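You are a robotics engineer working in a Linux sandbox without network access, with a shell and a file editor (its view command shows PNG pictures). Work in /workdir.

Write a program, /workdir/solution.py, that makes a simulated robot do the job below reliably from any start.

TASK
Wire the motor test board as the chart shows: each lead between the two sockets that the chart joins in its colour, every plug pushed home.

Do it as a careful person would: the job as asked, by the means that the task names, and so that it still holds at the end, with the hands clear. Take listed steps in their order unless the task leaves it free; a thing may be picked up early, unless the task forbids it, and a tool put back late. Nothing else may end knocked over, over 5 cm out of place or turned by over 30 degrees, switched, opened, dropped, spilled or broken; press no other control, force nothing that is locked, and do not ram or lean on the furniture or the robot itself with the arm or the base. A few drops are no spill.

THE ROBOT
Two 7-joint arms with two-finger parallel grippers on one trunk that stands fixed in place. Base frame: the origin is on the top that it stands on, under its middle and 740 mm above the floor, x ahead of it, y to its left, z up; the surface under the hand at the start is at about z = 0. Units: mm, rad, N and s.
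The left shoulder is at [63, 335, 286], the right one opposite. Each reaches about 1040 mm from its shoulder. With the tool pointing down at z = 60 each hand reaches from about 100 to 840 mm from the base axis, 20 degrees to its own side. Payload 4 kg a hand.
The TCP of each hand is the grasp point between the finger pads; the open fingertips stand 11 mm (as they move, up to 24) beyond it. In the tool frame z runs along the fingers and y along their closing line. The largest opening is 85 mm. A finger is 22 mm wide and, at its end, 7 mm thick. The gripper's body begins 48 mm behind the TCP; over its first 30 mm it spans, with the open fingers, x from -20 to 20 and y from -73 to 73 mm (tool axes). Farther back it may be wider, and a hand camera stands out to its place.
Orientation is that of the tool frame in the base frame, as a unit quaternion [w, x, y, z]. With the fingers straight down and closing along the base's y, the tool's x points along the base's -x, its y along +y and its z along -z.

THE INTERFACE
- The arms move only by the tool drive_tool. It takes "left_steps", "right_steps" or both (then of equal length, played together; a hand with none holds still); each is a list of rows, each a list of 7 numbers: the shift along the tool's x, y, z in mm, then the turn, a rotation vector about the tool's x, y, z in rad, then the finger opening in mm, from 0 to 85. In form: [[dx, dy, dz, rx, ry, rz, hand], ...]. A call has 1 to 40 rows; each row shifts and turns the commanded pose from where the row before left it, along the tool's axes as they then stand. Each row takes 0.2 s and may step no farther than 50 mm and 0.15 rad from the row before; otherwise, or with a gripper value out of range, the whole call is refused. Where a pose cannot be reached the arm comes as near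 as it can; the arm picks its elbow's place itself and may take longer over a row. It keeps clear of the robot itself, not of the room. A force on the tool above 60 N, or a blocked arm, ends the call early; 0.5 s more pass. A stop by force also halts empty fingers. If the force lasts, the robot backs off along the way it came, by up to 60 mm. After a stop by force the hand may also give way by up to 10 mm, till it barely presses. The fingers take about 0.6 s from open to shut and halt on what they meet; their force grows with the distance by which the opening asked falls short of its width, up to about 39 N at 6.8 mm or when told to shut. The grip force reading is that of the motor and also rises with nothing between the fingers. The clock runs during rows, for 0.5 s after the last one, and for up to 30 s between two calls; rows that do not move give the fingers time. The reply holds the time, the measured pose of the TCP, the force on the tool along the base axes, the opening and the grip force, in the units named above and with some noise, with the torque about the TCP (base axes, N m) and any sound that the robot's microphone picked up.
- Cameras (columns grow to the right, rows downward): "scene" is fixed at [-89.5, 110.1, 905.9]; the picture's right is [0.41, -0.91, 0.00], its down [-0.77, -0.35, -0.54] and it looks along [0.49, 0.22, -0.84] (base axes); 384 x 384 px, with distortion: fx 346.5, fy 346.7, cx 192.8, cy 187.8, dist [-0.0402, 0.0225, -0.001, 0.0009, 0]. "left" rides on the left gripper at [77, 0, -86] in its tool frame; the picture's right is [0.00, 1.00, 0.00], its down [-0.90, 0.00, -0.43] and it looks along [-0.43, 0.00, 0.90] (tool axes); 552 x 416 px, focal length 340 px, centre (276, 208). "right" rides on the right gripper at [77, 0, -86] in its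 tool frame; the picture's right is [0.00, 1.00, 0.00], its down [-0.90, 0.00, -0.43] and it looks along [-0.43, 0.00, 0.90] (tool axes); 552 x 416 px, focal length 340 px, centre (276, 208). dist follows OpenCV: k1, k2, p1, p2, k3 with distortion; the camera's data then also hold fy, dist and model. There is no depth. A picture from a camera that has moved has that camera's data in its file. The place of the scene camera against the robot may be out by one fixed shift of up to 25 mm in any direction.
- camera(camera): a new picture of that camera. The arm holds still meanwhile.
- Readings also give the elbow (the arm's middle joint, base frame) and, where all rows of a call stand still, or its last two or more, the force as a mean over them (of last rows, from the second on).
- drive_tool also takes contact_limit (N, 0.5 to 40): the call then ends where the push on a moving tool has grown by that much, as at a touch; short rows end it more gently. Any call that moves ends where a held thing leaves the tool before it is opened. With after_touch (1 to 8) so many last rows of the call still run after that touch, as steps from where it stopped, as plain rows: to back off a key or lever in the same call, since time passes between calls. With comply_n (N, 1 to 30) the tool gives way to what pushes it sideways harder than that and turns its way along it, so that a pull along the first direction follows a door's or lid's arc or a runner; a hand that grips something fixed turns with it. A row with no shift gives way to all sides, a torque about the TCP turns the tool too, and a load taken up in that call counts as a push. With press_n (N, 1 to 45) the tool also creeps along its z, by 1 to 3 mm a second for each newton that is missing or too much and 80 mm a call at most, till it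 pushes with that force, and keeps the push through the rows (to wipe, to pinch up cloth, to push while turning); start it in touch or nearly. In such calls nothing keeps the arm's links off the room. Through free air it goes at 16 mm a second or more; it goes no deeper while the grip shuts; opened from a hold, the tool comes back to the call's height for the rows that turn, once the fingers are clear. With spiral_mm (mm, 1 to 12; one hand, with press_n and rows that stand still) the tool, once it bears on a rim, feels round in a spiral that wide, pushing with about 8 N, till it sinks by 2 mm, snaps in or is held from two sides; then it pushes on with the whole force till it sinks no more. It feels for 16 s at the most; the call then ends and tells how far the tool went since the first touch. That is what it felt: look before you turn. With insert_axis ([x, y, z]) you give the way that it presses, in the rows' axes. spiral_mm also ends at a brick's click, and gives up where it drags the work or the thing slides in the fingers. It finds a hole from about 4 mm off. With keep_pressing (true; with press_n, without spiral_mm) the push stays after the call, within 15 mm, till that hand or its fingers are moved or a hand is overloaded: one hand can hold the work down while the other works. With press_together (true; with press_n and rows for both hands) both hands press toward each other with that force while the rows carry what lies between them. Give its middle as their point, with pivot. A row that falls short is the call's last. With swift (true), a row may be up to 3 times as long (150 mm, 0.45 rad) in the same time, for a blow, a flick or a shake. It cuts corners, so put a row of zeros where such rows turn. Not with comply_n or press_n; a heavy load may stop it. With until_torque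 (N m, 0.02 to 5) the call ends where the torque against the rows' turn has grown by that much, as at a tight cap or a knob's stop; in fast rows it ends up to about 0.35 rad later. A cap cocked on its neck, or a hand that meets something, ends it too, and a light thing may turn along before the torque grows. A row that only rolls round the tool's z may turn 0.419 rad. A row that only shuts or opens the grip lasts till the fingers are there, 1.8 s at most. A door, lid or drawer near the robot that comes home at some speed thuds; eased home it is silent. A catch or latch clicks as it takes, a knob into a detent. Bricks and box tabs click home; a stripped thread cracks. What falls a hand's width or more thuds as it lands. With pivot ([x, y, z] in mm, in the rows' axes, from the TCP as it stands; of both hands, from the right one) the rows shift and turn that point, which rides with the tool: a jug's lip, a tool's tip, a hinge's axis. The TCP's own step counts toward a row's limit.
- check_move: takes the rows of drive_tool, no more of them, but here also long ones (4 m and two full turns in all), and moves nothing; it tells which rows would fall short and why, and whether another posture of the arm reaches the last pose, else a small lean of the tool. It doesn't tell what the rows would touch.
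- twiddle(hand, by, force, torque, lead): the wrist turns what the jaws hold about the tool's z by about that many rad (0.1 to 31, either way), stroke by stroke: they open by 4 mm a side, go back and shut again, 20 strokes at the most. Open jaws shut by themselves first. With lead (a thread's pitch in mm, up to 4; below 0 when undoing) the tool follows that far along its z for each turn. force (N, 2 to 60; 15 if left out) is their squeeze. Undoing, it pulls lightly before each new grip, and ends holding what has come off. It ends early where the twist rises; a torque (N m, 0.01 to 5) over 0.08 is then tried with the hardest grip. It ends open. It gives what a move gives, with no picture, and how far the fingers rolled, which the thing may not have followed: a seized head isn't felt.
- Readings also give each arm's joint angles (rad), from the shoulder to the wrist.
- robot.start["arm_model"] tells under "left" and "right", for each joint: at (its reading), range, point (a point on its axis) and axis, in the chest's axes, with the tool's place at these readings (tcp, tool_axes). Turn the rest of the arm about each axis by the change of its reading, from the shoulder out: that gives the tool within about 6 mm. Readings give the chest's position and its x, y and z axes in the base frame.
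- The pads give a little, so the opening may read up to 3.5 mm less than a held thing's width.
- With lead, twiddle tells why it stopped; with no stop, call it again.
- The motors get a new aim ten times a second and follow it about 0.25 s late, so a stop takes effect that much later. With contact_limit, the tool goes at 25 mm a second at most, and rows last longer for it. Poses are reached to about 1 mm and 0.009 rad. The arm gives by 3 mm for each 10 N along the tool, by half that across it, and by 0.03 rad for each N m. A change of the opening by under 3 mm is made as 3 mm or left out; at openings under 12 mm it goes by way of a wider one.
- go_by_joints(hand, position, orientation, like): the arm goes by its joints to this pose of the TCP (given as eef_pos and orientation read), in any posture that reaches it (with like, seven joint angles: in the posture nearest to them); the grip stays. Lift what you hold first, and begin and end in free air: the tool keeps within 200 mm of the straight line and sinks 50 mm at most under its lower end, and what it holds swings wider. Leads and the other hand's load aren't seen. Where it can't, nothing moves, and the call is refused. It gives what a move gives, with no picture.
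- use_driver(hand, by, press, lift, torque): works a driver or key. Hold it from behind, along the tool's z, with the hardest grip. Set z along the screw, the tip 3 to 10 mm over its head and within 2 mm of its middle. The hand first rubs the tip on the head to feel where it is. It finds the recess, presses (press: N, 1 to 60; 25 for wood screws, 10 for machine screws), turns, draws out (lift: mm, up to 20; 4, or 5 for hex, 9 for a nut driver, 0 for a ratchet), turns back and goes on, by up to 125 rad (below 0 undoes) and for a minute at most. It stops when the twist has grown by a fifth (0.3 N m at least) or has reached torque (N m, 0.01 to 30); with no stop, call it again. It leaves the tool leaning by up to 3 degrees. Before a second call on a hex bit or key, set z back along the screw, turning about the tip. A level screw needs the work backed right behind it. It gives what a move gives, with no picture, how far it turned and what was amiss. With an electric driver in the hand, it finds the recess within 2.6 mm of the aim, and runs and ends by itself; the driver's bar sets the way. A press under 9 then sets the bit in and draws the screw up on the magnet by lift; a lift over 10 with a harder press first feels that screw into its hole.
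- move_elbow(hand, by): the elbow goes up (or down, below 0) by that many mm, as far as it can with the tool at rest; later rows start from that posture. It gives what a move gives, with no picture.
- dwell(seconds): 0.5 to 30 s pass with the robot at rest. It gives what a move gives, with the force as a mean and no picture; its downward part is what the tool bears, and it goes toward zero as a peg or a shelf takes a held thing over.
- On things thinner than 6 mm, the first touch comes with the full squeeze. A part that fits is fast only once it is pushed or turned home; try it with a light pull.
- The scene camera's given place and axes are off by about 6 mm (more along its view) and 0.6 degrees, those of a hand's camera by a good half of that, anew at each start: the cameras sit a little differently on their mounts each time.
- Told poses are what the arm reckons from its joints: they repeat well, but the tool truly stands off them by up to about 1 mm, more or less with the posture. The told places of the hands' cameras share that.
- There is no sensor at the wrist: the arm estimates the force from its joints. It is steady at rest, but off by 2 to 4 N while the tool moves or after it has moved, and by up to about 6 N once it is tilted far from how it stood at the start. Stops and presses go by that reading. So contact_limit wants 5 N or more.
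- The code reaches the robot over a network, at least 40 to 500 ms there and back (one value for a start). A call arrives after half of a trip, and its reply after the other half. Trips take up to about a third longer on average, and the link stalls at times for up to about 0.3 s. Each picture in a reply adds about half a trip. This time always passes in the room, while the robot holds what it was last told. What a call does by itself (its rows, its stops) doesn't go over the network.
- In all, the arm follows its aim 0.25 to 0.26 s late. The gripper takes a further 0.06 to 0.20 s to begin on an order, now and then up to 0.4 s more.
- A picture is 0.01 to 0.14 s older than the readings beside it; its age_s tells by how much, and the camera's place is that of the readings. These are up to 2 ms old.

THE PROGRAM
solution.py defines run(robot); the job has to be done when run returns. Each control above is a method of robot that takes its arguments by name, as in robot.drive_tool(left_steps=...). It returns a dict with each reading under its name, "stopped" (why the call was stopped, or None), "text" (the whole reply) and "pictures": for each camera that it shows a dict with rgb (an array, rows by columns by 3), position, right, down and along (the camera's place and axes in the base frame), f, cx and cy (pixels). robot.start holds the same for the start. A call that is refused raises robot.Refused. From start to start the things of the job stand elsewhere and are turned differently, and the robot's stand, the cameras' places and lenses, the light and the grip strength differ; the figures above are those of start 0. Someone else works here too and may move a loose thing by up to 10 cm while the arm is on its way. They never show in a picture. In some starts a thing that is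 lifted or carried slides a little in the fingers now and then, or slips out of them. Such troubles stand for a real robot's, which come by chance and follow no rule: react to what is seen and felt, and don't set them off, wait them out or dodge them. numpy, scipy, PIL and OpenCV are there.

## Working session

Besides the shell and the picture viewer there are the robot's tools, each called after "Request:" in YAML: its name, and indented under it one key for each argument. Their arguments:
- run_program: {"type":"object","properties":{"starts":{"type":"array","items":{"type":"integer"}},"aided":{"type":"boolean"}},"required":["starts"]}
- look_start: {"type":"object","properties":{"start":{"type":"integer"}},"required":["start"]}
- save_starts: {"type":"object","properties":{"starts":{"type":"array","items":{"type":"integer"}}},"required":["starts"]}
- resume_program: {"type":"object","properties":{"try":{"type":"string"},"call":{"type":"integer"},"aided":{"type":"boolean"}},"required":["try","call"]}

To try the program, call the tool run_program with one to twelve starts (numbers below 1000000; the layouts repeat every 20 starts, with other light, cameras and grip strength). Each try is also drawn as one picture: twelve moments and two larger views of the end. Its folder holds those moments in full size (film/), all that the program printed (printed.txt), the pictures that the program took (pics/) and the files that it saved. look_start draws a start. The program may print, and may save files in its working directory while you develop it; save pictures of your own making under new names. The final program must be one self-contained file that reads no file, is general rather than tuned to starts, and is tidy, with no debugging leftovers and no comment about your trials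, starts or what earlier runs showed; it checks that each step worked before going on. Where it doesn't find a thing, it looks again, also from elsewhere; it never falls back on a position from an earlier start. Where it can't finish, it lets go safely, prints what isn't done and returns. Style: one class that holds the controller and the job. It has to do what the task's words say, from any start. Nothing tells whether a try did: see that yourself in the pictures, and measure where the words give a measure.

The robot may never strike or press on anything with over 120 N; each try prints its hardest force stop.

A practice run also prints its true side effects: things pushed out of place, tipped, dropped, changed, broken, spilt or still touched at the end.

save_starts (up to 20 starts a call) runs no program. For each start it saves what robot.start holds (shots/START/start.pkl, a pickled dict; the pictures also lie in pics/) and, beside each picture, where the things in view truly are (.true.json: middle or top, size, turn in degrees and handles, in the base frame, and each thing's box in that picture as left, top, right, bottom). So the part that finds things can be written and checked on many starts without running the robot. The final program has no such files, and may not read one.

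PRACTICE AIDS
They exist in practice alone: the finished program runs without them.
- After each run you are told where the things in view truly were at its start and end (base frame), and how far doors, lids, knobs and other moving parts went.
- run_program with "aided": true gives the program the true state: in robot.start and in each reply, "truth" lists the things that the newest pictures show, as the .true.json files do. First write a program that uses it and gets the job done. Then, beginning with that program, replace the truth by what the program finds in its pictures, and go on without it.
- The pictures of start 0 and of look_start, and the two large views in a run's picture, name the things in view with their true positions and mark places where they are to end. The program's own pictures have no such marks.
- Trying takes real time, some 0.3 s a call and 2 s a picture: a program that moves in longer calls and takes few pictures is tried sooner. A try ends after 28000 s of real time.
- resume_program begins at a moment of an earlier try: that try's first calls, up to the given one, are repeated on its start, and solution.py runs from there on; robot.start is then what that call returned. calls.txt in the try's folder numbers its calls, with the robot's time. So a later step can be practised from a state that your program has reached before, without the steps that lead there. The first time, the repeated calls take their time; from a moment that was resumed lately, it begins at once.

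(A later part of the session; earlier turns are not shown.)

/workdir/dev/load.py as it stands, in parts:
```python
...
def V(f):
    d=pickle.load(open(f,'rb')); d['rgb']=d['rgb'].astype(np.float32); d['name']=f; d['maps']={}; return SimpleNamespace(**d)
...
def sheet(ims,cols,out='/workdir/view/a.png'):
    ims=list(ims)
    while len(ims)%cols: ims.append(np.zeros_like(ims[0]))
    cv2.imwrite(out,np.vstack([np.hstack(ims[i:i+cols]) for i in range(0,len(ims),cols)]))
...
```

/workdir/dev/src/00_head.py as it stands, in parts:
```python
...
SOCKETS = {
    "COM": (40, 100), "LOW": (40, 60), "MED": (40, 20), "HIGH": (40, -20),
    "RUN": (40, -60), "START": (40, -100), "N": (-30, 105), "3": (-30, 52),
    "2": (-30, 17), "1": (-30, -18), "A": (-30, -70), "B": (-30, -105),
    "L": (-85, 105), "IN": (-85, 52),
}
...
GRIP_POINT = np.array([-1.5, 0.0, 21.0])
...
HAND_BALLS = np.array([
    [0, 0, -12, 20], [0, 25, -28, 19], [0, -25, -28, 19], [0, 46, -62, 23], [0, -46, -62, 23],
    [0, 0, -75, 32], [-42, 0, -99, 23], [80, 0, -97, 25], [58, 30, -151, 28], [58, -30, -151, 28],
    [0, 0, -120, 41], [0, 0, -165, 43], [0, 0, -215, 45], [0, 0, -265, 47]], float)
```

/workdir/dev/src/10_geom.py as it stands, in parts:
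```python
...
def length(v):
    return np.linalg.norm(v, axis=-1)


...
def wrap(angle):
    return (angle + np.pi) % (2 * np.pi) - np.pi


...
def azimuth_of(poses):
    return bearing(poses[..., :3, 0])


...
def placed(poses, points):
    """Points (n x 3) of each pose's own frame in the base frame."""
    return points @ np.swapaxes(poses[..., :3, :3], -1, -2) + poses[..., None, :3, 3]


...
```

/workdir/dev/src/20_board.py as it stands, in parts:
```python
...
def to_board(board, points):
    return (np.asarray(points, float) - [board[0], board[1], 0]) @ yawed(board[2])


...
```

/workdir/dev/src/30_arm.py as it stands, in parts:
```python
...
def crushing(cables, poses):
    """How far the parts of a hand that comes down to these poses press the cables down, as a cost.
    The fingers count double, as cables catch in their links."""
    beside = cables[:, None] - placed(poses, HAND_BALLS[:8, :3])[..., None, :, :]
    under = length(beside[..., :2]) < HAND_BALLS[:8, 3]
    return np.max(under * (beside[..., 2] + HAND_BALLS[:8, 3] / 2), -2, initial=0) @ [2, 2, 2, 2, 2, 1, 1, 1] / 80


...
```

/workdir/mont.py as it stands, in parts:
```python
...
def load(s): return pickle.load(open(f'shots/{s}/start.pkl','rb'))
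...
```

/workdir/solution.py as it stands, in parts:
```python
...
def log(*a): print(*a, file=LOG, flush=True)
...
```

```bash
cd /workdir/dev && cat hook.py build.sh f.sh sum.py && ls ../runs | tail -15 && W=220 ./f.sh 025_start45 285 325
```

```text
# ---- dev hook (not part of the final program)
import pickle, time, traceback, sys
np.set_printoptions(precision=1, suppress=True, linewidth=170)
LEADS, TROUBLES, RESUME = @LEADS@, @TROUBLES@, @RESUME@
LOG = open('log.txt', 'w')
def log(*a): print(*a, file=LOG, flush=True)
def stack(n, skip=2):
    f = sys._getframe(skip); who = []
    while f and len(who) < n:
        if f.f_code.co_name not in ('drive', 'follow', 'move', 'call', '<genexpr>', 'advance', 'wire', 'work', 'run', 'wrapped'): who.append(f.f_code.co_name)
        f = f.f_back
    return who
class Spy:
    def __init__(s, robot): s.r = robot; s.start = robot.start; s.Refused = robot.Refused; s.n = RESUME or 0; s.t0 = time.time(); s.states = {}
    def __getattr__(s, name):
        def call(**kw):
            s.n += 1
            who = stack(2)
            try: rep = getattr(s.r, name)(**kw)
            except s.Refused as e:
                print('REFUSED', name, str(e)[:100]); log(f'{s.n} REFUSED {name} {e}'); raise
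            if name == 'camera': return rep
            opts = ' '.join(f"{k[0] if k.endswith('steps') else k}={len(v) if k.endswith('steps') else v}" for k, v in kw.items() if k not in ('like', 'orientation', 'position', 'insert_axis'))
            line = f"{s.n} t={rep.get('t'):.0f} {name if name != 'drive_tool' else ''} {'<'.join(who)} {opts}"
            for h in HANDS:
                if h + '_steps' in kw or kw.get('hand') == h:
                    line += f" | {np.array(rep[h+'_eef_pos'])} F{np.array(rep[h+'_force'])} w{rep[h+'_gripper_width']}"
            for h in HANDS:
                if JOB.board is not None:
                    w, x, y, z = rep[h + '_orientation']; P = posed(Rotation.from_quat([x, y, z, w]).as_matrix(), np.array(rep[h + '_eef_pos'], float))
                    e = np.array(rep[h + '_elbow']); d = length(e - posture(JOB.shoulder[h], P).elbow); g = 410 - to_board(JOB.board, e)[0]
                    if d > 170 or g < 140: line += f' ELB{h[0]}{d:.0f}/{g:.0f}'
            if rep.get('stopped'): line += ' STOP ' + str(rep['stopped'])[:100]
            extra = [l for l in rep.get('text', '').split('\n') if not l.startswith(('left_', 'right_', 't:', 'chest', 'truth', 'stopped', 'right joints allow', 'left joints allow', 'stops so far', 'hardest press')) and l.strip()]
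            if extra: line += ' TXT ' + ' / '.join(extra)[:260]
            log(line)
            return rep
        return call
_fit = fit_plug
def fit_plug(views, colour, plug, leeway, expected=None):
    r = _fit(views, colour, plug, leeway, expected)
    who = stack(1)[0]
    if who not in ('lying_plugs', 'standing_plug', 'hanging_plug'):
        JOB.note(who, r[0], r[1])
    return r
_hang = hanging_plug
def hanging_plug(views, colour, centre, least):
    r = _hang(views, colour, centre, least)
    if r is None: log('   no hanging plug')
    else: JOB.note(f'hang {r[:3,3]-centre}', r, 0)
    return r
_height = standing_plug
def standing_plug(views, colour, socket, *az):
    r = _height(views, colour, socket, *az)
    if az: JOB.note(f'proud {r[1]:.1f}', posed(frame(-UP, heading(r[0])), socket + UP * (14 + r[1])), 0, colour)
    return r
_shift = board_shift
def board_shift(view, board):
    r = _shift(view, board); log('   board shift', r); return r
class Done(Exception): pass
class Dev(Wiring):
    k = 0; leads = 0; troubles = 0
    def note(s, what, P, support, colour=None):
        line = f"   {what} sup{support:.2f} at {P[:3,3]} pin {P[:3,2]*57.3}"
        ts = [t for t in s.now.get('truth') or [] if t['name'] == (colour or s.colour) + ' plug']
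        if ts:
            c = P[:3, 3] + 3 * P[:3, 2]; t = min(ts, key=lambda t: length(c - t['centre']))
            line += f" ERR {c - t['centre']} tilt {np.degrees(np.arccos(-P[2,2])):.0f}/{t.get('tilt')}"
        elif what.startswith('proud'): line += ' ERR [0] tilt -'
        log(line)
    def check_hold(s, hand, view):
        super().check_hold(hand, view); h = s.held[hand]
        log(f"   hold {hand} {h[:3,3]} slant {np.degrees(slant_of(h)):.1f} ok={insertable(h)}")
    def inspect(s):
        super().inspect(); log('   inspect', ' '.join(f'{k}:{v[1]:.1f}' for k, v in s.standing.items() if k in s.plugged), len(s.cables))
    def closer_views(s, socket):
        log('   closer', socket, 'home' if socket in s.home else 'proud' if socket in s.plugged else 'empty', s.standing.get(socket)); return super().closer_views(socket)
    def clear_shift(s, *a):
        r = super().clear_shift(*a)
        if stack(1)[0] == 'plug_first': log('   column', r)
        return r
    def picture(s, hand):
        v = super().picture(hand); s.k += 1
        d = dict(vars(v)); d['maps'] = {}; d['rgb'] = v.rgb.astype(np.uint8)
        d.update(board=s.board, pose={h: s.pose(h) for h in HANDS}, truth=s.now.get('truth'), t=s.now['t'], call=s.robot.n, width=s.now[hand + '_gripper_width'], colour=s.colour, held=dict(s.held), plugged=set(s.plugged), plan=s.plan, cables=s.cables)
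        who = [w for w in stack(4) if w not in ('look', 'see_plug')][0]
        v.name = f'v{s.robot.n:04d}_{who}_{hand[0]}'
        pickle.dump(d, open(v.name + '.pkl', 'wb')); log(f'{s.robot.n} pic {v.name}')
        return v
    def advance(s):
        s.robot.states[s.robot.n] = pickle.dumps({k: v for k, v in vars(s).items() if k not in ('robot', 'now', 'overview')})
        s.robot.states['now', s.robot.n] = {k: v for k, v in s.now.items() if k != 'pictures'}
        pickle.dump(s.robot.states, open('states.pkl', 'wb'))
        log(f'== {s.robot.n} advance {s.colour} held={list(s.held)} plugged={sorted(s.plugged)}')
        try: super().advance()
        except Trouble as e:
            log('!! TROUBLE', e); s.troubles += 1
            if s.troubles > TROUBLES: print(s.robot.n, e); raise Done
            raise
    def wire(s, colour):
        super().wire(colour); s.leads += 1
        if s.leads >= LEADS: raise Done
    def find_board(s):
        if not RESUME: super().find_board(); log('board', s.board * [1, 1, 57.3], s.camera_error, s.white)
    def read_chart(s):
        if not RESUME: super().read_chart()
def run(robot):
    global JOB
    spy = Spy(robot)
    if RESUME:
        import base64
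        job = Dev.__new__(Dev); job.robot = spy; job.now = robot.start; job.overview = []
        vars(job).update(pickle.loads(base64.b64decode(@STATE@))); job.leads = job.troubles = 0; job.snapped = False; vars(job).setdefault('home', set(job.plugged))
    else: job = Dev(spy)
    JOB = job
    try:
        if RESUME: job.wire(job.colour)
        job.work()
    except Done: pass
    except Exception: print(traceback.format_exc()[-600:])
    print('end t', job.now['t'], 'wall', round(time.time() - spy.t0), 'calls', spy.n, 'plugged', len(job.plugged))
    pickle.dump({k: v for k, v in vars(job).items() if k not in ('robot', 'now', 'overview')}, open('state.pkl', 'wb'))
#!/bin/sh
# build.sh [dev LEADS TROUBLES [RUNDIR CALL]]: solution.py from src/, with the dev hook if asked
cd /workdir/dev; cat src/*.py > ../solution.py
[ "$1" = dev ] && python - "$@" >> ../solution.py <<'P'
import sys,pickle,base64
a=sys.argv[2:]+[None]*4
st=repr(base64.b64encode(pickle.load(open('/workdir/runs/'+a[2]+'/states.pkl','rb'))[int(a[3])])) if a[2] else 'None'
print(open('hook.py').read().replace('@LEADS@',a[0] or '99').replace('@TROUBLES@',a[1] or '99').replace('@RESUME@',a[3] or 'None').replace('@STATE@',st))
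P
python -m py_compile ../solution.py && wc -l ../solution.py
#!/bin/sh
# f.sh RUN FROM TO [extra grep -v pattern]
awk -v a=$2 -v b=$3 '{n=$1; if($1=="==")n=$2; if(n+0>0)c=n+0; if(c>=a&&c<=b)print}' /workdir/runs/$1/log.txt | grep -v " pic \|board shift\|travel<watch\|no hanging${4:+\|$4}" | sed 's/; the commanded pose.*//; s/ (the readings are.*//' | cut -c1-${W:-190}
import subprocess,sys,re
# sum.py RUN...: one line per lead
for run in sys.argv[1:]:
    t=subprocess.run(['python','brief.py',run],capture_output=True,text=True).stdout; print('##',run); last=None; o=''
    for l in t.split('\n'):
        m=re.match(r'== (\d+) (\w+) \[(.*?)\](.*)',l)
        if not m: continue
        if m[2]!=last: o+=f'\n{m[1]} {m[2]}'; last=m[2]
        r=m[4]; k=[]
        for w in re.findall(r'!! TROUBLE.*|SPIRAL|P\d\d|~\w+|p-?[\d.]+|\d+STOP|\d+SHORT|nohang|ok=False|[A-Z0-9]+:-?[\d.]+|[htc]\(\d+',r):
            if w[:2] in('h(','t(','c('):
                if w[0]!='h' and int(w[2:])>3: k.append(w+')')
            elif ':' in w and not w.startswith('!!'):
                if float(w.split(':')[1])>0.4: k.append(w)
            elif w not in('P26','~snap'): k.append(w.replace('!! TROUBLE',f'!{m[1]}')[:48].replace('SPIRAL','S'))
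        if ':' in r and '!!' not in r: k.append(f"n{len(re.findall(r'[A-Z0-9]+:',r))}")
        o+=' '+(' '.join(k) or '.')
    print(o.strip())
022_start7
023_start14
024_start13
025_start40
025_start43
025_start45
025_start46
025_start49
025_start50
025_start52
025_start53
025_start54
025_start56
025_start57
025_start59
   hang [-2.1 -4.8 -4.5] sup0.00 at [369.3  -5.2 205.5] pin [ -0.1  -2.9 -57.2]
   hang [-1.5 -6.6 -5.6] sup0.00 at [369.8  -6.9 204.4] pin [ -0.1  -2.6 -57.2]
   hang [-1.4 -6.4 -5.5] sup0.00 at [369.9  -6.7 204.5] pin [ -0.1  -2.7 -57.2]
290 t=705  close_in<take l=4 | [370.1  22.9 246. ] F[ 0.6  0.9 -1.5] w85.3
   close_in sup0.64 at [369.8  -6.7 204.6] pin [ -0.2  -2.9 -57.2]
292 t=707  close_in<take l=3 | [369.3   6.6 220.9] F[ 0.3  0.6 -1.9] w85.3
   close_in sup0.73 at [369.7  -6.6 204.8] pin [ -0.3  -2.7 -57.2]
294 t=710  grip<take l=1 | [370.1   6.5 221.1] F[ 0.4  0.8 -1.4] w11.9
   check_hold sup0.53 at [369.8  -7.2 204.6] pin [ -0.2  -2.6 -57.2]
   hold left [-1.9 -0.3 21.4] slant 31.9 ok=True
296 t=712  take<attempt l=5 r=5 | [371.8  70.9 319.5] F[ 0.3  0.2 -1.6] w11.9 | [371.3 -70.5 319.7] F[-1.3  0.7  0.2] w11.9
== 296 advance purple held=['right', 'left'] plugged=['1', '2', '3', 'HIGH', 'LOW', 'MED']
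297 t=715  carry<hand_over l=4 r=4 | [411.   -9.2 319.7] F[ 1.6  1.3 -1.6] w11.9 | [ 411.9 -149.9  320.4] F[-1.1  0.7  0.3] w11.9
298 t=717  hand_over<attempt r=3 l=3 | [410.7 -42.3 376.3] F[ 0.7  0.9 -1.7] w11.9 | [ 410.5 -145.7  254.4] F[-0.1  0.8  1.6] w11.9
299 t=719  grip<hand_over r=1 | [ 410.7 -145.3  254.6] F[-0.2  0.4  1.6] w84.7
300 t=720  hand_over<attempt r=4 | [ 411.2 -178.   293. ] F[-1.2  1.8  0.1] w84.7
== 300 advance purple held=['left'] plugged=['1', '2', '3', 'HIGH', 'LOW', 'MED']
   hang [-2.9 -5.8 -1.9] sup0.00 at [408.3 -86.3 208.1] pin [ -1.7  -6.  -57. ]
   hang [-3.9 -9.2 -2.6] sup0.00 at [407.3 -89.6 207.4] pin [ -2.3  -7.1 -56.8]
   hang [ -3.2 -10.9  -1.4] sup0.00 at [407.9 -91.3 208.6] pin [ -2.1  -7.2 -56.8]
   hang [ -3.1 -10.2  -1.3] sup0.00 at [408.1 -90.6 208.7] pin [ -2.   -6.5 -56.9]
311 t=738  close_in<take r=3 | [ 410.1 -120.4  249.9] F[-0.7  1.2  1.5] w84.7
   close_in sup0.65 at [408.2 -90.6 208.7] pin [ -2.2  -6.4 -56.9]
313 t=741  close_in<take r=3 | [ 408.  -103.   225.4] F[-0.9  0.7  1.9] w84.7
   close_in sup0.69 at [408.3 -91.7 209.4] pin [ -1.9  -6.7 -56.9]
315 t=743  grip<take r=1 | [ 408.1 -103.4  225.7] F[-0.8  0.6  2. ] w11.9
   check_hold sup0.40 at [406.5 -91.4 209.1] pin [ -2.6  -7.  -56.8]
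   hold right [-0.8  0.9 20.5] slant 40.3 ok=True
317 t=747  take<attempt l=5 r=5 | [411.9 -12.2 319.2] F[ 1.6  0.3 -1.7] w11.9 | [ 411.4 -151.1  319.2] F[-1.   0.1  1.2] w11.9
== 317 advance purple held=['left', 'right'] plugged=['1', '2', '3', 'HIGH', 'LOW', 'MED']
   column [0. 0. 0.]
318 t=750  carry<plug_first l=7 r=7 | [306.2 -92.8 186.2] F[ 0.6  1.7 -1.3] w11.9 | [ 314.1 -175.8  301.3] F[-0.2 -0.7  1.1] w11.9
   check_hold sup0.51 at [ 301.9 -105.3  169.7] pin [  0.4  -0.2 -57.3]
   hold left [-2.5  0.1 21. ] slant 31.8 ok=True
   check_hold sup0.44 at [ 311.9 -169.9  281.5] pin [  4.1 -24.4 -51.7]
   hold right [-1.1  1.2 20.8] slant 40.2 ok=True
321 t=754  plug_first<attempt l=8 r=8 | [304.8 -93.5  83.2] F[ 0.6  1.  -2.1] w11.9 | [ 312.6 -176.   187.2] F[-1.1  0.   1.9] w11.9
322 t=755  hover<set_in l=1 | [304.9 -92.3  79.3] F[ 0.6  0.7 -1.9] w11.9
   check_hold sup0.30 at [ 300.4 -105.1   62.7] pin [ -0.4  -0.2 -57.3]
   hold left [-2.6  0.1 21.2] slant 31.8 ok=True
324 t=757  hover<set_in l=1 | [305.9 -92.7  79.7] F[ 0.2  1.5 -2.3] w11.9
325 t=760  set_in<insert l=6 contact_limit=6 | [305.1 -93.9  71.2] F[-1.   1.  -0.8] w11.9 STOP stopped in row 6 (left hand): the force on the tool changed by as much as was asked; the commanded p
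```

```bash
cd /workdir/dev && W=260 ./f.sh 025_start45 325 385 | sed 's/stopped in row/row/; s/the force on the tool changed by as much as was asked/limit/'; cat ../runs/025_start45/printed.txt; ls ../runs/025_start45 | grep -v pkl
```

```text
325 t=760  set_in<insert l=6 contact_limit=6 | [305.1 -93.9  71.2] F[-1.   1.  -0.8] w11.9 STOP row 6 (left hand): limit; the commanded p
326 t=762  press<push_home l=6 press_n=26 | [305.6 -93.4  60.9] F[-3.3  5.6 24. ] w11.9 TXT heard: snap
327 t=764  grip<leave l=1 | [305.7 -93.3  60.9] F[ 0.7  1.1 -1.1] w18.8
   proud -0.2 sup0.00 at [ 301.1 -105.2   43.8] pin [ -0.   -0.  -57.3] ERR [0] tilt -
329 t=768  withdraw<leave l=17 contact_limit=15 | [312.5 -73.   85.6] F[-0.6 -0.8 -7.1] w18.8 STOP row 6 (left hand): limit; the commanded p
330 t=770  withdraw<leave l=10 contact_limit=15 | [305.1 -70.6  85.5] F[ 1.7 -1.4 -6.7] w18.8 STOP row 5 (left hand): limit; the commanded p
331 t=772  withdraw<leave l=15 contact_limit=15 | [306.9 -68.6  91.7] F[ 1.3 -1.8 -7. ] w18.8 STOP row 2 (left hand): limit; the commanded p
332 t=774  withdraw<leave l=11 contact_limit=15 | [322.4 -81.2  88.6] F[-2.1 -0.6 -6.6] w18.8 STOP row 7 (left hand): limit; the commanded p
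333 t=776  withdraw<leave l=14 contact_limit=15 | [319.1 -78.1  93.8] F[-0.9 -1.3 -6.5] w18.8 STOP row 3 (left hand): limit; the commanded p
334 t=778  withdraw<leave l=11 contact_limit=25 | [303.5 -71.4  92.7] F[ 4.2  0.1 -6.7] w18.8 STOP row 8 (left hand): limit; the commanded p
335 t=780  withdraw<leave l=14 contact_limit=25 | [305.5 -69.6 101.6] F[  2.8  -1.7 -11.6] w18.8 STOP row 3 (left hand): limit; the commanded p
336 t=783  withdraw<leave l=11 contact_limit=25 | [326.2 -83.1  89.3] F[-1.2 -0.4 -6.8] w18.8 STOP row 10 (left hand): limit; the commanded 
337 t=786  withdraw<leave l=14 contact_limit=25 | [321.6 -76.9  99.9] F[ -2.3  -0.9 -11.6] w18.8 STOP row 4 (left hand): limit; the commanded p
338 t=788  withdraw<leave l=12 contact_limit=40 | [308.9 -76.8  97.4] F[  5.2   0.  -10.5] w18.8 STOP row 8 (left hand): limit; the commanded p
339 t=790  withdraw<leave l=14 contact_limit=40 | [316.5 -75.  111.8] F[  1.5  -4.2 -12.9] w18.8 STOP row 4 (left hand): limit; the commanded p
340 t=793  withdraw<leave l=9 contact_limit=40 | [333.3 -84.7  83. ] F[-24.7  -9.7 -30.4] w18.8
341 t=796  withdraw<leave l=14 contact_limit=40 | [321.7 -64.8  94.4] F[-0.5  1.1 -2.5] w18.8 STOP row 6 (left hand): the force on the tool passed its limit at 61 N
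!! TROUBLE a lead is caught on the left hand
342 t=802  withdraw<regroup l=13 contact_limit=15 | [350.2  -1.9 190. ] F[ 0.1 -0.2 -3.4] w18.8
== 342 advance purple held=['right'] plugged=['1', '2', '3', 'B', 'HIGH', 'LOW', 'MED']
   check_hold sup0.49 at [ 310.6 -169.3  166.9] pin [  3.4 -23.9 -52. ]
   hold right [-1.5  1.2 21.3] slant 40.2 ok=True
344 t=808  travel<rest l=20 | [340.1 617.6 355.5] F[ 0.8 -1.5 -0.3] w18.8
345 t=813  plug_second<attempt r=21 | [375.3 -74.5  81.2] F[-0.9  1.2  1.3] w11.9
346 t=814  hover<set_in r=1 | [375.  -74.   78.4] F[-0.4  1.7  2.4] w11.9
   check_hold sup0.48 at [371.3 -60.1  63. ] pin [  0.8   0.2 -57.3]
   hold right [-1.2  1.2 21. ] slant 39.8 ok=True
348 t=816  hover<set_in r=1 | [373.9 -73.9  79.5] F[-0.4  0.9  1.7] w11.9
349 t=818  set_in<insert r=6 contact_limit=6 | [374.3 -74.   70.3] F[-0.8  2.   6.1] w11.9
350 t=820  press<push_home r=6 press_n=26 | [374.3 -74.   61.1] F[-2.4 -1.6 18.6] w11.9 TXT heard: snap
351 t=823  grip<leave r=1 | [374.3 -74.   60.6] F[-0.6  0.8  1.3] w18.8
   proud 0.2 sup0.00 at [371.2 -60.3  44.2] pin [ -0.   -0.  -57.3] ERR [0] tilt -
353 t=831  withdraw<leave r=17 contact_limit=15 | [ 393.9 -168.9  183. ] F[-0.5  1.3  2.4] w18.8
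354 t=836  travel<rest r=15 | [ 340.3 -617.5  353.9] F[0.1 0.4 0. ] w18.8
== 354 advance purple held=[] plugged=['1', '2', '3', 'B', 'HIGH', 'LOW', 'MED', 'RUN']
355 t=839  travel<rest r=6 | [ 160.  -721.   355.6] F[-0.5  0.2  1. ] w18.8
356 t=844  travel<look l=23 | [300.6 -88.1 223.3] F[ 1.4 -1.1 -1.5] w85.3
357 t=846 move_elbow raise_elbows<travel hand=left by=23.288697914366594 | [300.5 -87.9 223.2] F[ 1.2 -0.7 -2.1] w85.3
359 t=850  travel<look l=8 | [255.6  12.3 222. ] F[ 1.  -0.1 -1.6] w85.3
361 t=859  travel<look l=35 | [307.6  90.9 223.9] F[ 1.1 -0.2 -1.1] w85.3
   inspect 2:0.2 MED:0.0 HIGH:-0.2 3:-0.2 1:0.2 LOW:0.5 B:-0.2 RUN:0.2 509
== 362 advance green held=[] plugged=['1', '2', '3', 'B', 'HIGH', 'LOW', 'MED', 'RUN']
363 t=869  travel<rest l=17 | [341.8 618.1 355.8] F[ 0.1 -0.6 -1.2] w85.3
364 t=875  travel<look r=17 | [ 249.8 -266.1  314.9] F[-0.9  0.5  1.1] w85.3
366 t=878  travel<look r=5 | [ 408.3 -264.6  316.4] F[-0.8  0.   2.1] w85.3
368 t=883  travel<rest r=10 | [ 339.9 -617.2  354.8] F[-0.6  0.1  0.3] w85.3
369 t=886  travel<look l=10 | [404.4 271.  314.7] F[ 0.5 -0.4 -1.3] w85.3
371 t=890  travel<look l=5 | [253.6 289.3 315.8] F[ 1.2 -0.3 -1.6] w85.3
373 t=896  travel<pinch l=10 | [545.9 268.2 175.8] F[ 0.7  0.3 -1.9] w85.3
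375 t=898  travel<pinch l=3 | [546.6 268.3  72.5] F[ 0.1 -0.3 -0.6] w29.6
377 t=901  pinch<pick l=4 | [547.6 268.4  47.8] F[ 0.9  0.1 -1.7] w21.5
378 t=903  pinch<pick l=5 contact_limit=9 | [547.3 267.5  28.5] F[ 0.6  1.3 -0.4] w21.5
379 t=904  grip<pinch l=1 | [547.7 268.5  29.1] F[ 0.3  0.7 -1.3] w11.9
380 t=906  lift<pick l=4 | [547.9 267.9  89.2] F[ 0.5 -0.4 -2.1] w11.9
381 t=910  lift<pick l=15 | [450.4 287.4 295.2] F[ 0.7  0.1 -1.7] w11.9
== 381 advance green held=['left'] plugged=['1', '2', '3', 'B', 'HIGH', 'LOW', 'MED', 'RUN']
382 t=917  travel<take l=27 | [392.9 -16.2 421.6] F[ 0.1 -0.2 -1.7] w11.9
Trouble: a lead is caught on the left hand
end t 1450.2 wall 1814 calls 600 plugged 14
calls.txt
film
film.png
log.txt
pics
printed.txt
solution.py
```

```bash
cd /workdir/dev && cat load.py exp.sh x_ret.py; ls ../runs/025_start45/*.pkl | sed -n '/v02[5-9]\|v03[0-6]/p' | xargs -n1 basename | tr '\n' ' '
```

```text
import glob,pickle,time,os,sys
for _f in sorted(glob.glob('/workdir/dev/src/*.py')): pass
exec(compile(''.join(open(f).read() for f in sorted(glob.glob('/workdir/dev/src/*.py'))),'/workdir/solution.py','exec'))
np.set_printoptions(precision=2,suppress=True,linewidth=170)
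def V(f):
    d=pickle.load(open(f,'rb')); d['rgb']=d['rgb'].astype(np.float32); d['name']=f; d['maps']={}; return SimpleNamespace(**d)
class Fake:
    """ideal robot for dry runs"""
    class Refused(Exception): pass
    def __init__(s,n):
        s.start=pickle.load(open(f'/workdir/shots/{n}/start.pkl','rb')); s.start['text']=''; s.now=dict(s.start); s.rows=0
        s.job=None
    def set(s,h,T):
        x,y,z,w=Rotation.from_matrix(T[:3,:3]).as_quat(); a=posture(s.job.shoulder[h],T)
        s.now={**s.now,h+'_eef_pos':T[:3,3],h+'_orientation':[w,x,y,z],h+'_joint angles':a.joints*JOINT_SIGNS[h],h+'_elbow':a.elbow}
    def drive_tool(s,**kw):
        for h in HANDS:
            if h+'_steps' in kw:
                T=s.job.pose(h); W=[]
                for r in kw[h+'_steps']:
                    assert np.linalg.norm(r[:3])<=50 and np.linalg.norm(r[3:6])<=.15
                    T=T@posed(turned(r[3:6]),np.array(r[:3])); W.append(T)
                s.set(h,T); W=np.array(W); s.rows+=len(W); a=posture(s.job.shoulder[h],W)
                s.worst=min(getattr(s,'worst',9),a.ease.min()); s.gap=min(getattr(s,'gap',999),s.job.room(h,W,40).min())
        return s.now
    def camera(s,camera): return s.now
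    def dwell(s,seconds): return s.now
BOARDS={0:(450,260,-45),1:(380,192,-45),2:(344,153,-45),3:(281,-50,0),4:(333,-100,0),5:(334,3,0),14:(450,335,-45),16:(283,-94,0),19:(485,299,-45)}
import json
def truth(n):
    out={}
    for f in glob.glob(f'/workdir/shots/{n%20}/pics/*.true.json'):
        for t in json.load(open(f))['things']:
            if t['name'].endswith('plug'): out[(t['name'].split()[0],*t['centre'])]=t
    return [(k[0],np.array(k[1:]),t) for k,t in out.items()]
def load_run(d):
    st=pickle.load(open(d+'/state.pkl','rb')); vs=[V(f) for f in sorted(glob.glob(d+'/v*.pkl'))]
    return st,vs,int(d.rstrip('/').split('start')[-1])
def survey():
    for d in sorted(glob.glob('/workdir/runs/009_start*')+glob.glob('/workdir/runs/010_start*')):
        st,vs,n=load_run(d); b=st['board']
        W={h:board_white([v for v in vs if 'cal' in v.name and v.hand==h][-4:],b) for h in HANDS}
        vs=[corrected(v,st['camera_error'][v.hand]) for v in vs]
        for v in vs: v.white=W[v.hand]
        yield n,b,vs
def crop(v,colour,T,half=32,size=200,maps=True,text=''):
    c=project(v,T[:3,3]); sc=v.f/((T[:3,3]-v.position)@v.axes[:,2]); k=size/(2*half*sc)
    M=np.array([[k,0,size/2-k*c[0]],[0,k,size/2-k*c[1]]]); im=cv2.warpAffine(np.clip(v.rgb,0,255).astype(np.uint8),M,(size,size),flags=cv2.INTER_CUBIC)[:,:,::-1].copy()
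    pts,ways,ends=plug_outline((v.position-T[:3,3])@T[:3,:3])
    for p,e in zip(project(v,placed(T,pts))@M[:,:2].T+M[:,2],ends): cv2.circle(im,tuple((p*8).astype(int).tolist()),8,(0,255,0) if e else (255,0,255),-1,cv2.LINE_AA,3)
    cv2.putText(im,text,(2,12),0,.4,(0,255,255),1)
    if not maps: return im
    m=cv2.warpAffine(coloured(v,colour),M,(size,size)); return np.vstack([im,np.repeat((m*255).astype(np.uint8)[...,None],3,2)])
def sheet(ims,cols,out='/workdir/view/a.png'):
    ims=list(ims)
    while len(ims)%cols: ims.append(np.zeros_like(ims[0]))
    cv2.imwrite(out,np.vstack([np.hstack(ims[i:i+cols]) for i in range(0,len(ims),cols)]))
def old(f,x=np.load('/workdir/runs/005_start3/x.npy')):
    r=pickle.load(open(f,'rb')); h,p=list(r['pictures'].items())[0]; v=corrected(view_of(p,h),x[:6] if h=='right' else x[7:13]); v.white=np.array([1.03,1,.93]); v.truth=r.get('truth'); return v
def run_views(run,*kinds):
    return [V(f) for f in sorted(glob.glob(f'/workdir/runs/{run}/v*.pkl')) if not kinds or any(f'_{k}_' in f for k in kinds)]
def true_plug(v,near,colour=None):
    ts=[t for t in v.truth or [] if t['name']==(colour or v.colour)+' plug']
    if not ts: return None
    t=min(ts,key=lambda t:length(near-t['centre'])); return t if length(near-t['centre'])<70 else None
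def restore(run,call,cls=None):
    S=pickle.load(open(f'/workdir/runs/{run}/states.pkl','rb')); r=Fake(int(run.split('start')[1])%20); j=(cls or Wiring)(r); r.job=j
    vars(j).update(pickle.loads(S[call])); j.now=r.now=S['now',call]; return j
#!/bin/sh
# exp.sh RUNDIR ADVANCECALL FILE: dev build whose run() is replaced by the one in FILE (gets job)
cd /workdir/dev; ./build.sh dev 99 99 $1 $2 >/dev/null; cat $3 >> ../solution.py; cat >> ../solution.py <<'P'
Dev.wire = lambda s, colour: None
Dev.work = experiment
P

def experiment(s):
    hand = min(HANDS, key=lambda h: s.pose(h)[2, 3]); s.opening = {h: 0.0 if s.width(h) < 14 else 19.0 for h in HANDS}; s.held = {}
    seat = s.pose(hand)
    def go(name, goal, limit):
        r = s.drive(s.ways({hand: goal}, step=5), contact_limit=limit); P = s.pose(hand); A = P[:3, :3]
        print(name, r and r[11:18], (P[:3, 3] - seat[:3, 3]) @ seat[:3, :3], f'z{P[2,3]:.0f} F', np.array(s.now[hand + '_force']) @ A, 'T', 10 * np.array(s.now[hand + '_ft_torque']) @ A); s.picture(hand)
        return r
    r = go('back', backed(seat, 150), 15)
    for side, limit in ((1, 15), (-1, 15), (1, 25), (-1, 25)):
        if not r: break
        go(f'side{side}', backed(seat, 40) @ posed(yawed(0.4 * side), np.array([0, 45.0 * side, 0])), limit)
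        r = go('up', backed(s.pose(hand), 100), limit)
v0253_set_in_l.pkl v0258_leave_l.pkl v0263_inspect_l.pkl v0265_inspect_l.pkl v0267_inspect_l.pkl v0270_pinch_r.pkl v0272_pinch_r.pkl v0281_watch_l.pkl v0283_watch_l.pkl v0285_watch_l.pkl v0287_watch_l.pkl v0289_watch_l.pkl v0291_close_in_l.pkl v0293_close_in_l.pkl v0295_take_l.pkl v0302_watch_r.pkl v0304_watch_r.pkl v0306_watch_r.pkl v0308_watch_r.pkl v0310_watch_r.pkl v0312_close_in_r.pkl v0314_close_in_r.pkl v0316_take_r.pkl v0319_plug_first_l.pkl v0320_plug_first_r.pkl v0323_set_in_l.pkl v0328_leave_l.pkl v0343_plug_second_r.pkl v0347_set_in_r.pkl v0352_leave_r.pkl v0358_inspect_l.pkl v0360_inspect_l.pkl v0362_inspect_l.pkl v0365_survey_r.pkl v0367_survey_r.pkl 
```

```bash
cd /workdir/dev && export OMP_NUM_THREADS=1 && python - <<'P'
from load import *
R='/workdir/runs/025_start45/'
ims=[V(R+f).rgb.astype(np.uint8)[:,:,::-1] for f in ('v0263_inspect_l.pkl','v0265_inspect_l.pkl','v0328_leave_l.pkl','v0358_inspect_l.pkl','v0360_inspect_l.pkl','v0362_inspect_l.pkl')]
sheet(ims,3)
P
sed -n 326,331p ../runs/025_start45/calls.txt | cut -c1-150
```

```text
326 761.8 s drive_tool
327 764.0 s drive_tool
328 764.5 s camera
329 768.1 s drive_tool
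330 770.0 s drive_tool
331 771.7 s drive_tool
```

View /workdir/view/a.png

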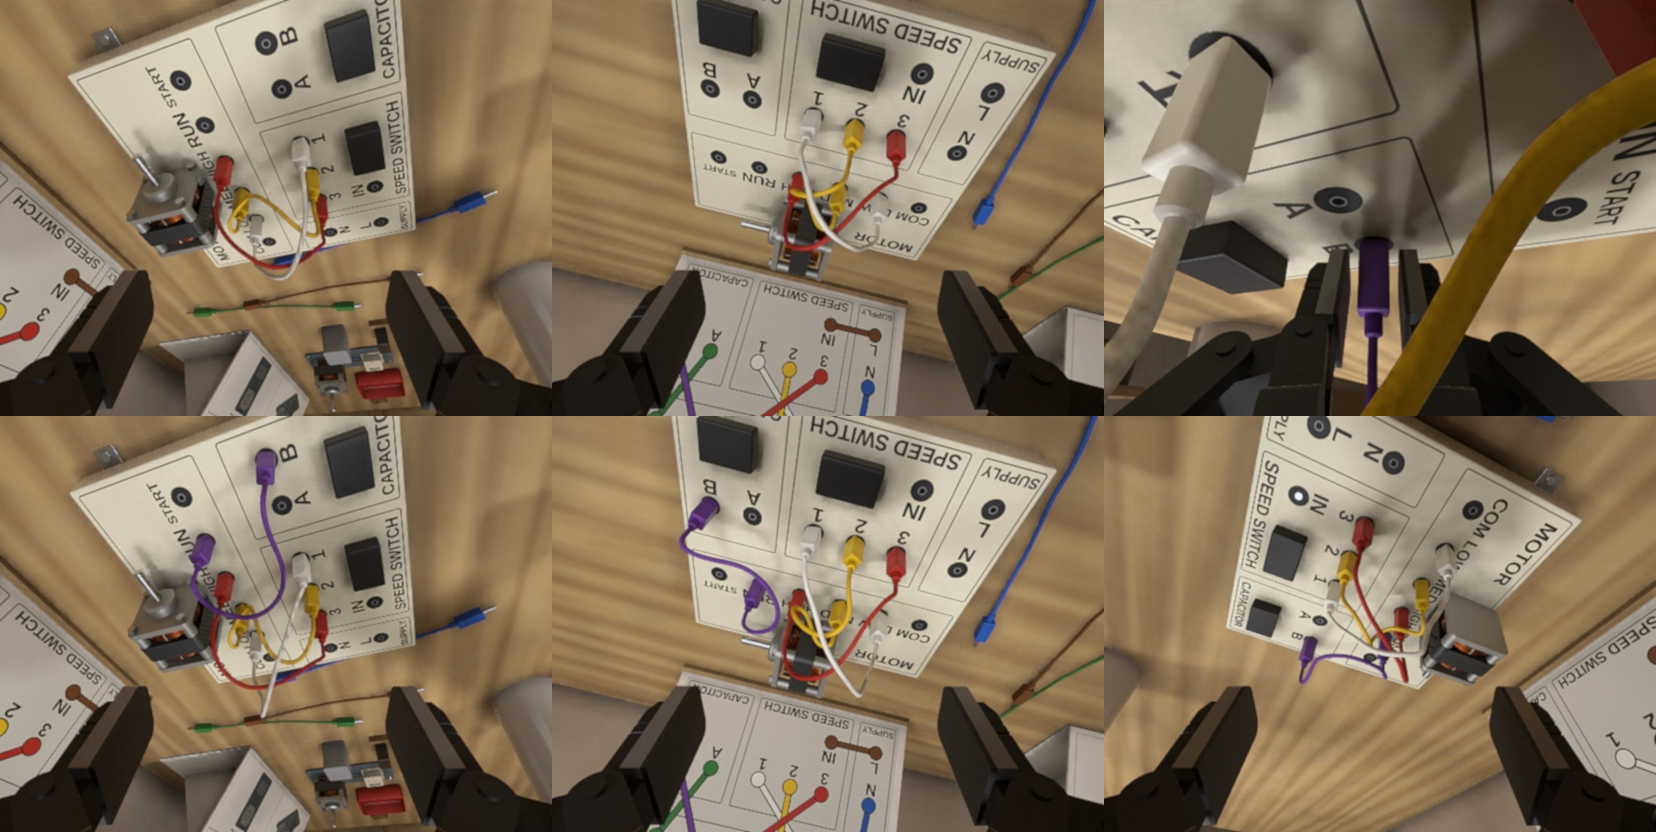

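```bash
cd /workdir/dev && cat t_plan.py && python - <<'P'
import glob,re
for d in sorted(glob.glob('/workdir/runs/02[25]_start*')):
    cur=None; out=[]
    for l in open(d+'/log.txt'):
        if l.startswith('=='): cur=l.split()[3]+str(l.count("'",l.index('held'),l.index('plugged'))//2)
        if 'withdraw<' in l and 'STOP' in l: out.append(cur+'@'+l.split()[0])
        if 'pop' in l and 'heard' in l: out.append('POP'+cur+'@'+l.split()[0]+l.split()[2])
    print(d.split('/')[-1],' '.join(out))
P
```

```text
from load import *
CH=dict(blue=['COM','N'],white=['LOW','1'],yellow=['MED','2'],red=['HIGH','3'],purple=['RUN','B'],green=['START','A'],brown=['L','IN'])
class F2(Fake):
    def move_elbow(s,**k): return s.now
    def go_by_joints(s,hand,position,orientation,like):
        s.job.o+=' JOINTS'; w,x,y,z=orientation; s.set(hand,posed(Rotation.from_quat([x,y,z,w]).as_matrix(),np.array(position))); return s.now
rng=np.random.default_rng(0)
class J(Wiring):
    def width(s,h): return 12
    def picture(s,h): pass
    def insert(s,hand,socket):
        T=s.pose(hand); s.o+=f" {hand[0]}:{socket} az{np.degrees(wrap(bearing(T[:3,0])-s.board[2])):.0f}"
        s.hover(hand,s.socket(socket)); s.move(hand,shifted(s.pose(hand),-19*UP)); s.o+=f' k{crushing(s.cables,s.pose(hand)):.1f}'; s.leave(hand,socket)
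    def check_hold(s,*a): pass
    def inspect(s): s.inspected=True
    def see_plug(s,*a): return 0,0
    def withdraw(s,h): super().withdraw(h); s.o+=f' z{s.pose(h)[2,3]:.0f}'
    def route(s,stops,leg,others=None):
        t=time.time(); n=[0]
        def l(i,j): n[0]+=1; return leg(i,j)
        r=super().route(stops,l,others); s.rt+=time.time()-t
        if r is None:
            s.o+=f' NONE{n[0]}'
            if os.environ.get('WHY'):
                print('stops',len(next(iter(stops.values()))),'hind',s.hindrance(chosen(stops,[0,1])),'legs',n[0])
                for h in stops:
                    P=stops[h][:2]; a=posture(s.shoulder[h],P); print('  ',h,P[:,:3,3].ravel(),'az',np.degrees(azimuth_of(P)),'roll',a.roll,'ease',a.ease,'room',s.room(h,P,s.opening[h]))
        return r
    def pick(s):
        while True:
            p=on_board(s.board,[rng.uniform(-200,250),rng.choice([-1,1])*rng.uniform(140,330),6]); pin=heading(s.board[2]+rng.choice([0,np.pi])+rng.uniform(-.6,.6))
            hand=HANDS[rng.integers(2)]; hold=holding(np.pi/2,np.array([0,0,23.])); pose=posed(frame(pin,UP),p)@np.linalg.inv(hold)
            if s.awkward(hand,pose,22,1,20,0)+s.awkward(hand,shifted(pose,150*UP),85)+s.awkward(hand,shifted(pose,260*UP),85)+s.resting_pose(OTHER[hand],*above(pose))[0]<100: break
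        s.rest(OTHER[hand],*above(pose)); s.opening[hand]=85.; s.travel(hand,shifted(pose,150*UP)); s.travel(hand,shifted(pose,45*UP)); s.robot.set(hand,pose); s.now=s.robot.now; s.opening[hand]=0; s.held[hand]=hold
        s.lift(hand,pose@hold)
    def take(s,hand):
        holder=OTHER[hand]; s.opening[hand]=85.; s.travel(holder,s.stand(holder,HOLD_FLAT if slant_of(s.held[holder])>1 else HOLD_UPRIGHT,hand))
        for w in WATCH: s.travel(hand,s.stand(hand,w,hand))
        s.move(hand,s.reach_for(hand,posed(frame(-UP,heading(s.plan.hang[hand][1])),s.plan.hang[hand][0]),10)); s.opening[hand]=0; s.held[hand]=holding(SLANT,GRIP_POINT)
        s.follow(s.ways(s.stands(ABREAST,hand),step=25))
if __name__=='__main__':
  for n in map(int,sys.argv[1:]):
    r=F2(n); j=J(r); r.job=j; j.board=np.array(BOARDS[n],float)*[1,1,np.pi/180]; j.chart=CH
    t=time.time(); j.places={h:j.hanging_places(h) for h in HANDS}; print(f'{n}: {time.time()-t:.0f}s')
    for c in os.environ.get('O','yellow red white purple green blue brown').split()[:int(os.environ.get('N',7))]:
        j.colour=c; j.o=c; j.held={}; j.rt=0; t=time.time(); r.rows=0; r.worst=9; r.gap=999
        try:
            j.standing={}
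            while not j.plugged>=set(CH[c]): j.advance()

            a,b=(j.socket(x) for x in CH[c]); u=np.linspace(0,np.pi,40)[:,None]; j.cables=np.vstack([j.cables,(a+b)/2+(a-b)/2*np.cos(u)+UP*36+np.sin(u)*(UP*45+np.cross(UP,unit(a-b))*rng.uniform(-45,45))])
        except Trouble as e:
            import traceback; j.o+=' TROUBLE '+str(e)[:40]+' '+'<'.join(f.name for f in traceback.extract_tb(e.__traceback__)[:1:-1]); j.plugged|=set(CH[c])
            j.now=r.now=dict(r.start)
        print(f'  {j.o} c{j.plan.cost:.1f} rows{r.rows} ease{r.worst:.2f} {time.time()-t:.0f}s/{j.rt:.0f}',flush=True)
022_start10 white2@276 white2@277 green2@436 green2@437 green2@438 green2@439
022_start11 green2@384 green2@385 green2@386 brown1@551 brown1@552 brown0@584 brown0@585
022_start13 red2@172 red2@173 brown2@680 brown2@681
022_start14 yellow2@90
022_start18 yellow1@109 yellow1@110 white2@256 purple2@334
022_start21 
022_start22 green2@397 green2@398
022_start24 white2@241 white2@242 white2@243 white2@244 white2@245 white2@246 white2@247
022_start28 
022_start3 white2@287
022_start35 
022_start7 white2@263 white2@265
025_start40 
025_start43 POPred1@185travel<rest POPred0@214unplug<attempt green2@504 blue1@609 blue1@610
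025_start45 purple2@329 purple2@330 purple2@331 purple2@332 purple2@333 purple2@334 purple2@335 purple2@336 purple2@337 purple2@338 purple2@339 purple2@341
025_start46 green2@423 green2@424 green2@425
025_start49 brown2@569
025_start50 green2@423
025_start52 blue2@489
025_start53 
025_start54 brown2@578
025_start56 green2@413 green2@414 green2@415
025_start57 green2@409 green2@410
025_start59 yellow2@91 white1@304
```

```bash
cd /workdir/dev && export OMP_NUM_THREADS=1 && cat > t_hook.py <<'P'
from load import *
rows=[]
for d in sorted(sum((glob.glob(f'/workdir/runs/{p}_start*') for p in sys.argv[1:]),[])):
    L=open(d+'/log.txt').read().split('\n')
    for i,l in enumerate(L):
        if ' pic ' in l and '_leave_' in l:
            v=pickle.load(open(d+'/'+l.split()[2]+'.pkl','rb')); P=v['pose'][v['hand']]; b=v['board']
            n=0
            for m in L[i+1:]:
                if m.startswith(('   ',)): continue
                if 'withdraw<' not in m: break
                n+='STOP' in m
            g=to_board(b,placed(P,GRIP_POINT[None])[0]); sock=min(SOCKETS,key=lambda k:length(g[:2]-SOCKETS[k]))
            cab=v['cables']; beside=cab[:,None]-placed(P,HAND_BALLS[:8,:3]); under=length(beside[...,:2])<HAND_BALLS[:8,3]
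            per=np.max(under*(beside[...,2]+HAND_BALLS[:8,3]/2),0,initial=0)
            rows.append(dict(run=d.split('/')[-1],call=v['call'],colour=v['colour'],sock=sock,az=np.degrees(wrap(azimuth_of(P)-b[2])),per=per,n=n,first=len(v['held'])==1,P=P,cab=cab,b=b,hand=v['hand'],k=crushing(cab,P)))
pickle.dump(rows,open('/tmp/hooks.pkl','wb'))
from collections import defaultdict
G=defaultdict(list)
for r in rows: G[r['sock']].append(r)
for k,g in G.items():
    print(k,' '.join(f"{r['az']:.0f}{'f' if r['first'] else ''}/{r['k']:.1f}"+('*'*min(r['n'],3)) for r in sorted(g,key=lambda r:r['az'])))
for r in rows:
    if r['n']: print(r['run'],r['call'],r['sock'],round(r['az']),r['n'],r['per'].round())
P
python t_hook.py 022 025
```

```text
2 -55f/0.0 -55f/0.0* -48f/0.0* -46f/0.0 -45f/0.0 -45f/0.0 -45f/0.0 -34f/0.0 25f/0.0 26f/0.0 48f/0.0 49f/0.0 49f/0.0 50f/0.0 50f/0.0 51f/0.0 58f/0.0 59f/0.0 59f/0.0 59f/0.0 59f/0.0 60f/0.0 60f/0.0 60f/0.0
MED 108/0.0 108/0.0 109/0.0 110/0.0 111/0.0** 114/0.0 114/0.0 114/0.0 115/0.0 115/0.0 115/0.0 115/0.0 115/0.0 116/0.0 116/0.0 118/0.0 118/0.0 119/0.0 119/0.0 119/0.0 120/0.0 120/0.0 120/0.0 121/0.0
HIGH -180f/2.0** -179f/1.8 -179f/2.3 -179f/2.2 -179f/2.3 -178f/1.9 -176f/1.5 -168f/2.7 -148f/1.9 -135f/1.4 -134f/3.2 -128/2.1 -125f/1.4 -125f/1.1 -125f/0.0 -125f/1.6 -124f/2.6 -124f/2.8 -123f/1.6 -120f/0.0 160f/3.7 160f/2.7 162f/0.6 177f/2.4 180f/2.0
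3 49/0.0 49/0.0 52/0.4 52/0.0 53/0.0 60/0.0 60/0.0 61/0.0 84/0.0 85/0.0 86/0.0 87/0.0 88/0.0 89/0.0 90/0.0 90/0.0 91/0.0 91/0.0 100/0.0 106/0.0 108/0.0 114/0.0 115/0.0 117/0.0 121f/0.0
1 -113/0.0* -79f/0.0 -72f/0.7 -70f/0.6* -70f/1.5** -69f/0.0 -68f/0.0 -65f/0.9*** -61f/0.0 -48f/1.3* -46f/1.3 -44f/3.2 -44f/1.2 -44f/1.0 -44f/2.5 -41f/2.0 -40f/2.9** -40f/2.2 -40f/2.5 -39f/1.6 -36f/2.0 -33f/0.7 -32f/2.0 -29f/2.4
LOW 56/0.0 67/0.0 67/0.0 68/0.0 68/0.0 68/0.0 68/0.0 69/0.0 70/0.0 72/0.4 73/0.0 76/0.0 76/0.0 78/0.0 78/0.0 79/0.0 82/0.0 84/0.0 86/0.0 87/0.0 94/0.0 94/0.0 95/0.0 104f/0.0
B -33f/0.0 -30f/0.0 -29f/0.0 -29f/0.0 -29f/0.0 -29f/0.0 -29f/0.0 -25f/0.0 -25f/0.0 -25f/0.0 -24f/0.0 -24f/0.0 -24f/0.0 -23f/0.0 -14f/0.0 -14f/0.0 69f/0.7 70f/0.6 70f/0.6 71f/0.6 71f/0.9 71f/0.6*** 72f/0.7 73f/0.6*
RUN -128/0.0 -123/0.0 -121/0.0 -119/0.0 -118/0.0 -117/0.0 -94/0.0 -93/0.0 -91/0.0 -85/0.0 -84/0.0 -84/0.0 -83/0.0 -83/0.0 -82/0.0 -80/0.0 -79/0.0 -79/0.0 -79/0.0 -79/0.0 -79/0.0 -78/0.0 -76/0.0 -74/0.0
A -19f/0.0 -15f/0.7 -13f/0.9 62f/3.4 67f/2.8 67f/2.2*** 70f/1.6 70f/1.7 70f/3.0*** 70f/3.2** 70f/3.2* 71f/2.2 71f/2.4*** 71f/3.0* 72f/2.3 75f/3.5** 76f/3.3*** 117f/1.6 150f/0.3 151f/0.3 152f/0.3 152f/0.2 152f/0.3 152f/0.3
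START -61/0.0 -60/0.0 -59/0.0 -59/0.0 -51/0.0 -51/0.0 -51/0.0 -50/0.0 -50/0.0 -50/0.0 -49/0.0 -49/0.0 -49/0.0 -36/0.0 -36/0.0 -36/0.0 -35/0.0 -35/0.0 -34/0.0 -34/0.0 -34/0.0 -33/0.0 -33/0.0 21/0.3
N -65f/1.2 -65f/0.9 -64f/1.1 -64f/1.2* -64f/0.9 -63f/1.0 -63f/0.9 47f/0.0 48f/0.0 49f/0.0 49f/0.0 49f/0.0 50f/0.0 50f/0.0 50f/0.0 50f/0.0 50f/0.0 51f/0.0 51f/0.0 51f/0.0 51f/0.0 124f/0.0 126f/0.0 136/0.0
COM -15/0.0 -14/0.0 -14f/0.0 19/0.0 20/0.0 21/0.0 29/0.0 30/0.0 30/0.0 31/0.0 31/0.0** 33/0.0 33/0.0 92/0.0 93/0.0 98/0.0 105/0.0 105/0.0 107/0.0 107/0.0 107/0.0 107/0.0 141/0.0 141/0.0
IN -108/0.1 -73f/0.9 -60/2.4** -55f/2.0 -55f/1.8* -54f/0.8 -53f/2.1 -51f/2.0** -49/1.6** -36f/1.8 -30f/1.7 -27f/0.9 -25f/0.7 -24f/1.0* -23f/0.8 6f/3.4 41f/1.2 41f/2.4 44f/1.6 45f/1.0 50f/4.2 50f/1.3 67f/1.5 71f/2.3 72f/2.1
L -79f/0.7 -10/0.1 51/0.1 59f/0.0 61/0.0 80/0.0 80/0.0 80/0.0 80/0.0 81/0.0 83/0.0 90/0.0 91/0.0 91/0.0 117/0.0 118/0.0 124/0.0 124/0.0 124/0.0 125/0.0 126/0.0 127/0.0 128/0.0 129/0.0
022_start10 275 1 -40 2 [58. -0. 44. -0. 12. -0. -0. -0.]
022_start10 435 A 76 4 [53. 28. 16. -0. -0. 27. -0. 43.]
022_start11 383 A 70 3 [47. 33. -0.  2. -0. 27. -0. 52.]
022_start11 550 IN -49 2 [ 0. -0. -0. -0. 26. 16. -0. 61.]
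022_start11 583 IN -60 2 [30. -0. -0. -0. 26. 43. -0. 39.]
022_start13 171 HIGH -180 2 [70.  0.  0. -0. -0. 24. -0. -0.]
022_start13 679 IN -51 2 [ 0. -0. 41. -0. 29. 22. -0.  2.]
022_start14 89 2 -55 1 [0. 0. 0. 0. 0. 0. 0. 0.]
022_start18 108 MED 111 2 [0. 0. 0. 0. 0. 0. 0. 0.]
022_start18 255 1 -48 1 [33.  0. 18. -0. -0. -0. -0.  0.]
022_start18 333 B 73 1 [ 0. -0. -0. -0. -0. -0. -0. 50.]
022_start22 396 A 75 2 [60. 40. -0.  3.  2. 28. -0. 46.]
022_start24 240 1 -65 7 [37. -0. -0. -0. -0. -0. -0. -0.]
022_start3 286 1 -70 1 [23. -0. -0. -0. -0. -0. -0. -0.]
022_start7 262 1 -70 2 [41.  0. 21. -0. -0. -0. -0.  0.]
025_start43 503 A 71 1 [54. 28.  4. -0. -0. 23. -0. 47.]
025_start43 608 COM 31 2 [ 0. -0. -0. -0. -0. -0. -0. -0.]
025_start45 328 B 71 12 [ 0. -0. -0. -0. -0. -0. -0. 49.]
025_start46 422 A 71 3 [42. 16. -0. -0. -0. 27. -0. 49.]
025_start49 568 IN -24 1 [ 0. -0. -0. -0.  1. 37. -0. 42.]
025_start50 422 A 70 1 [54. 27. 10. -0. -0. 27. -0. 48.]
025_start52 488 N -64 1 [ 0. 10. -0. -0.  3. 27. -0. 46.]
025_start54 577 IN -55 1 [ 0. -0. -0. -0. 25. 35. -0. 57.]
025_start56 412 A 67 3 [53. -0. -0. -0.  1. 25. -0. 46.]
025_start57 408 A 70 2 [54. 34. -0.  1.  2. 26. -0. 48.]
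025_start59 90 2 -48 1 [0. 0. 0. 0. 0. 0. 0. 0.]
025_start59 303 1 -113 1 [-0. -0. -0. -0. -0. -0. -0. -0.]
```

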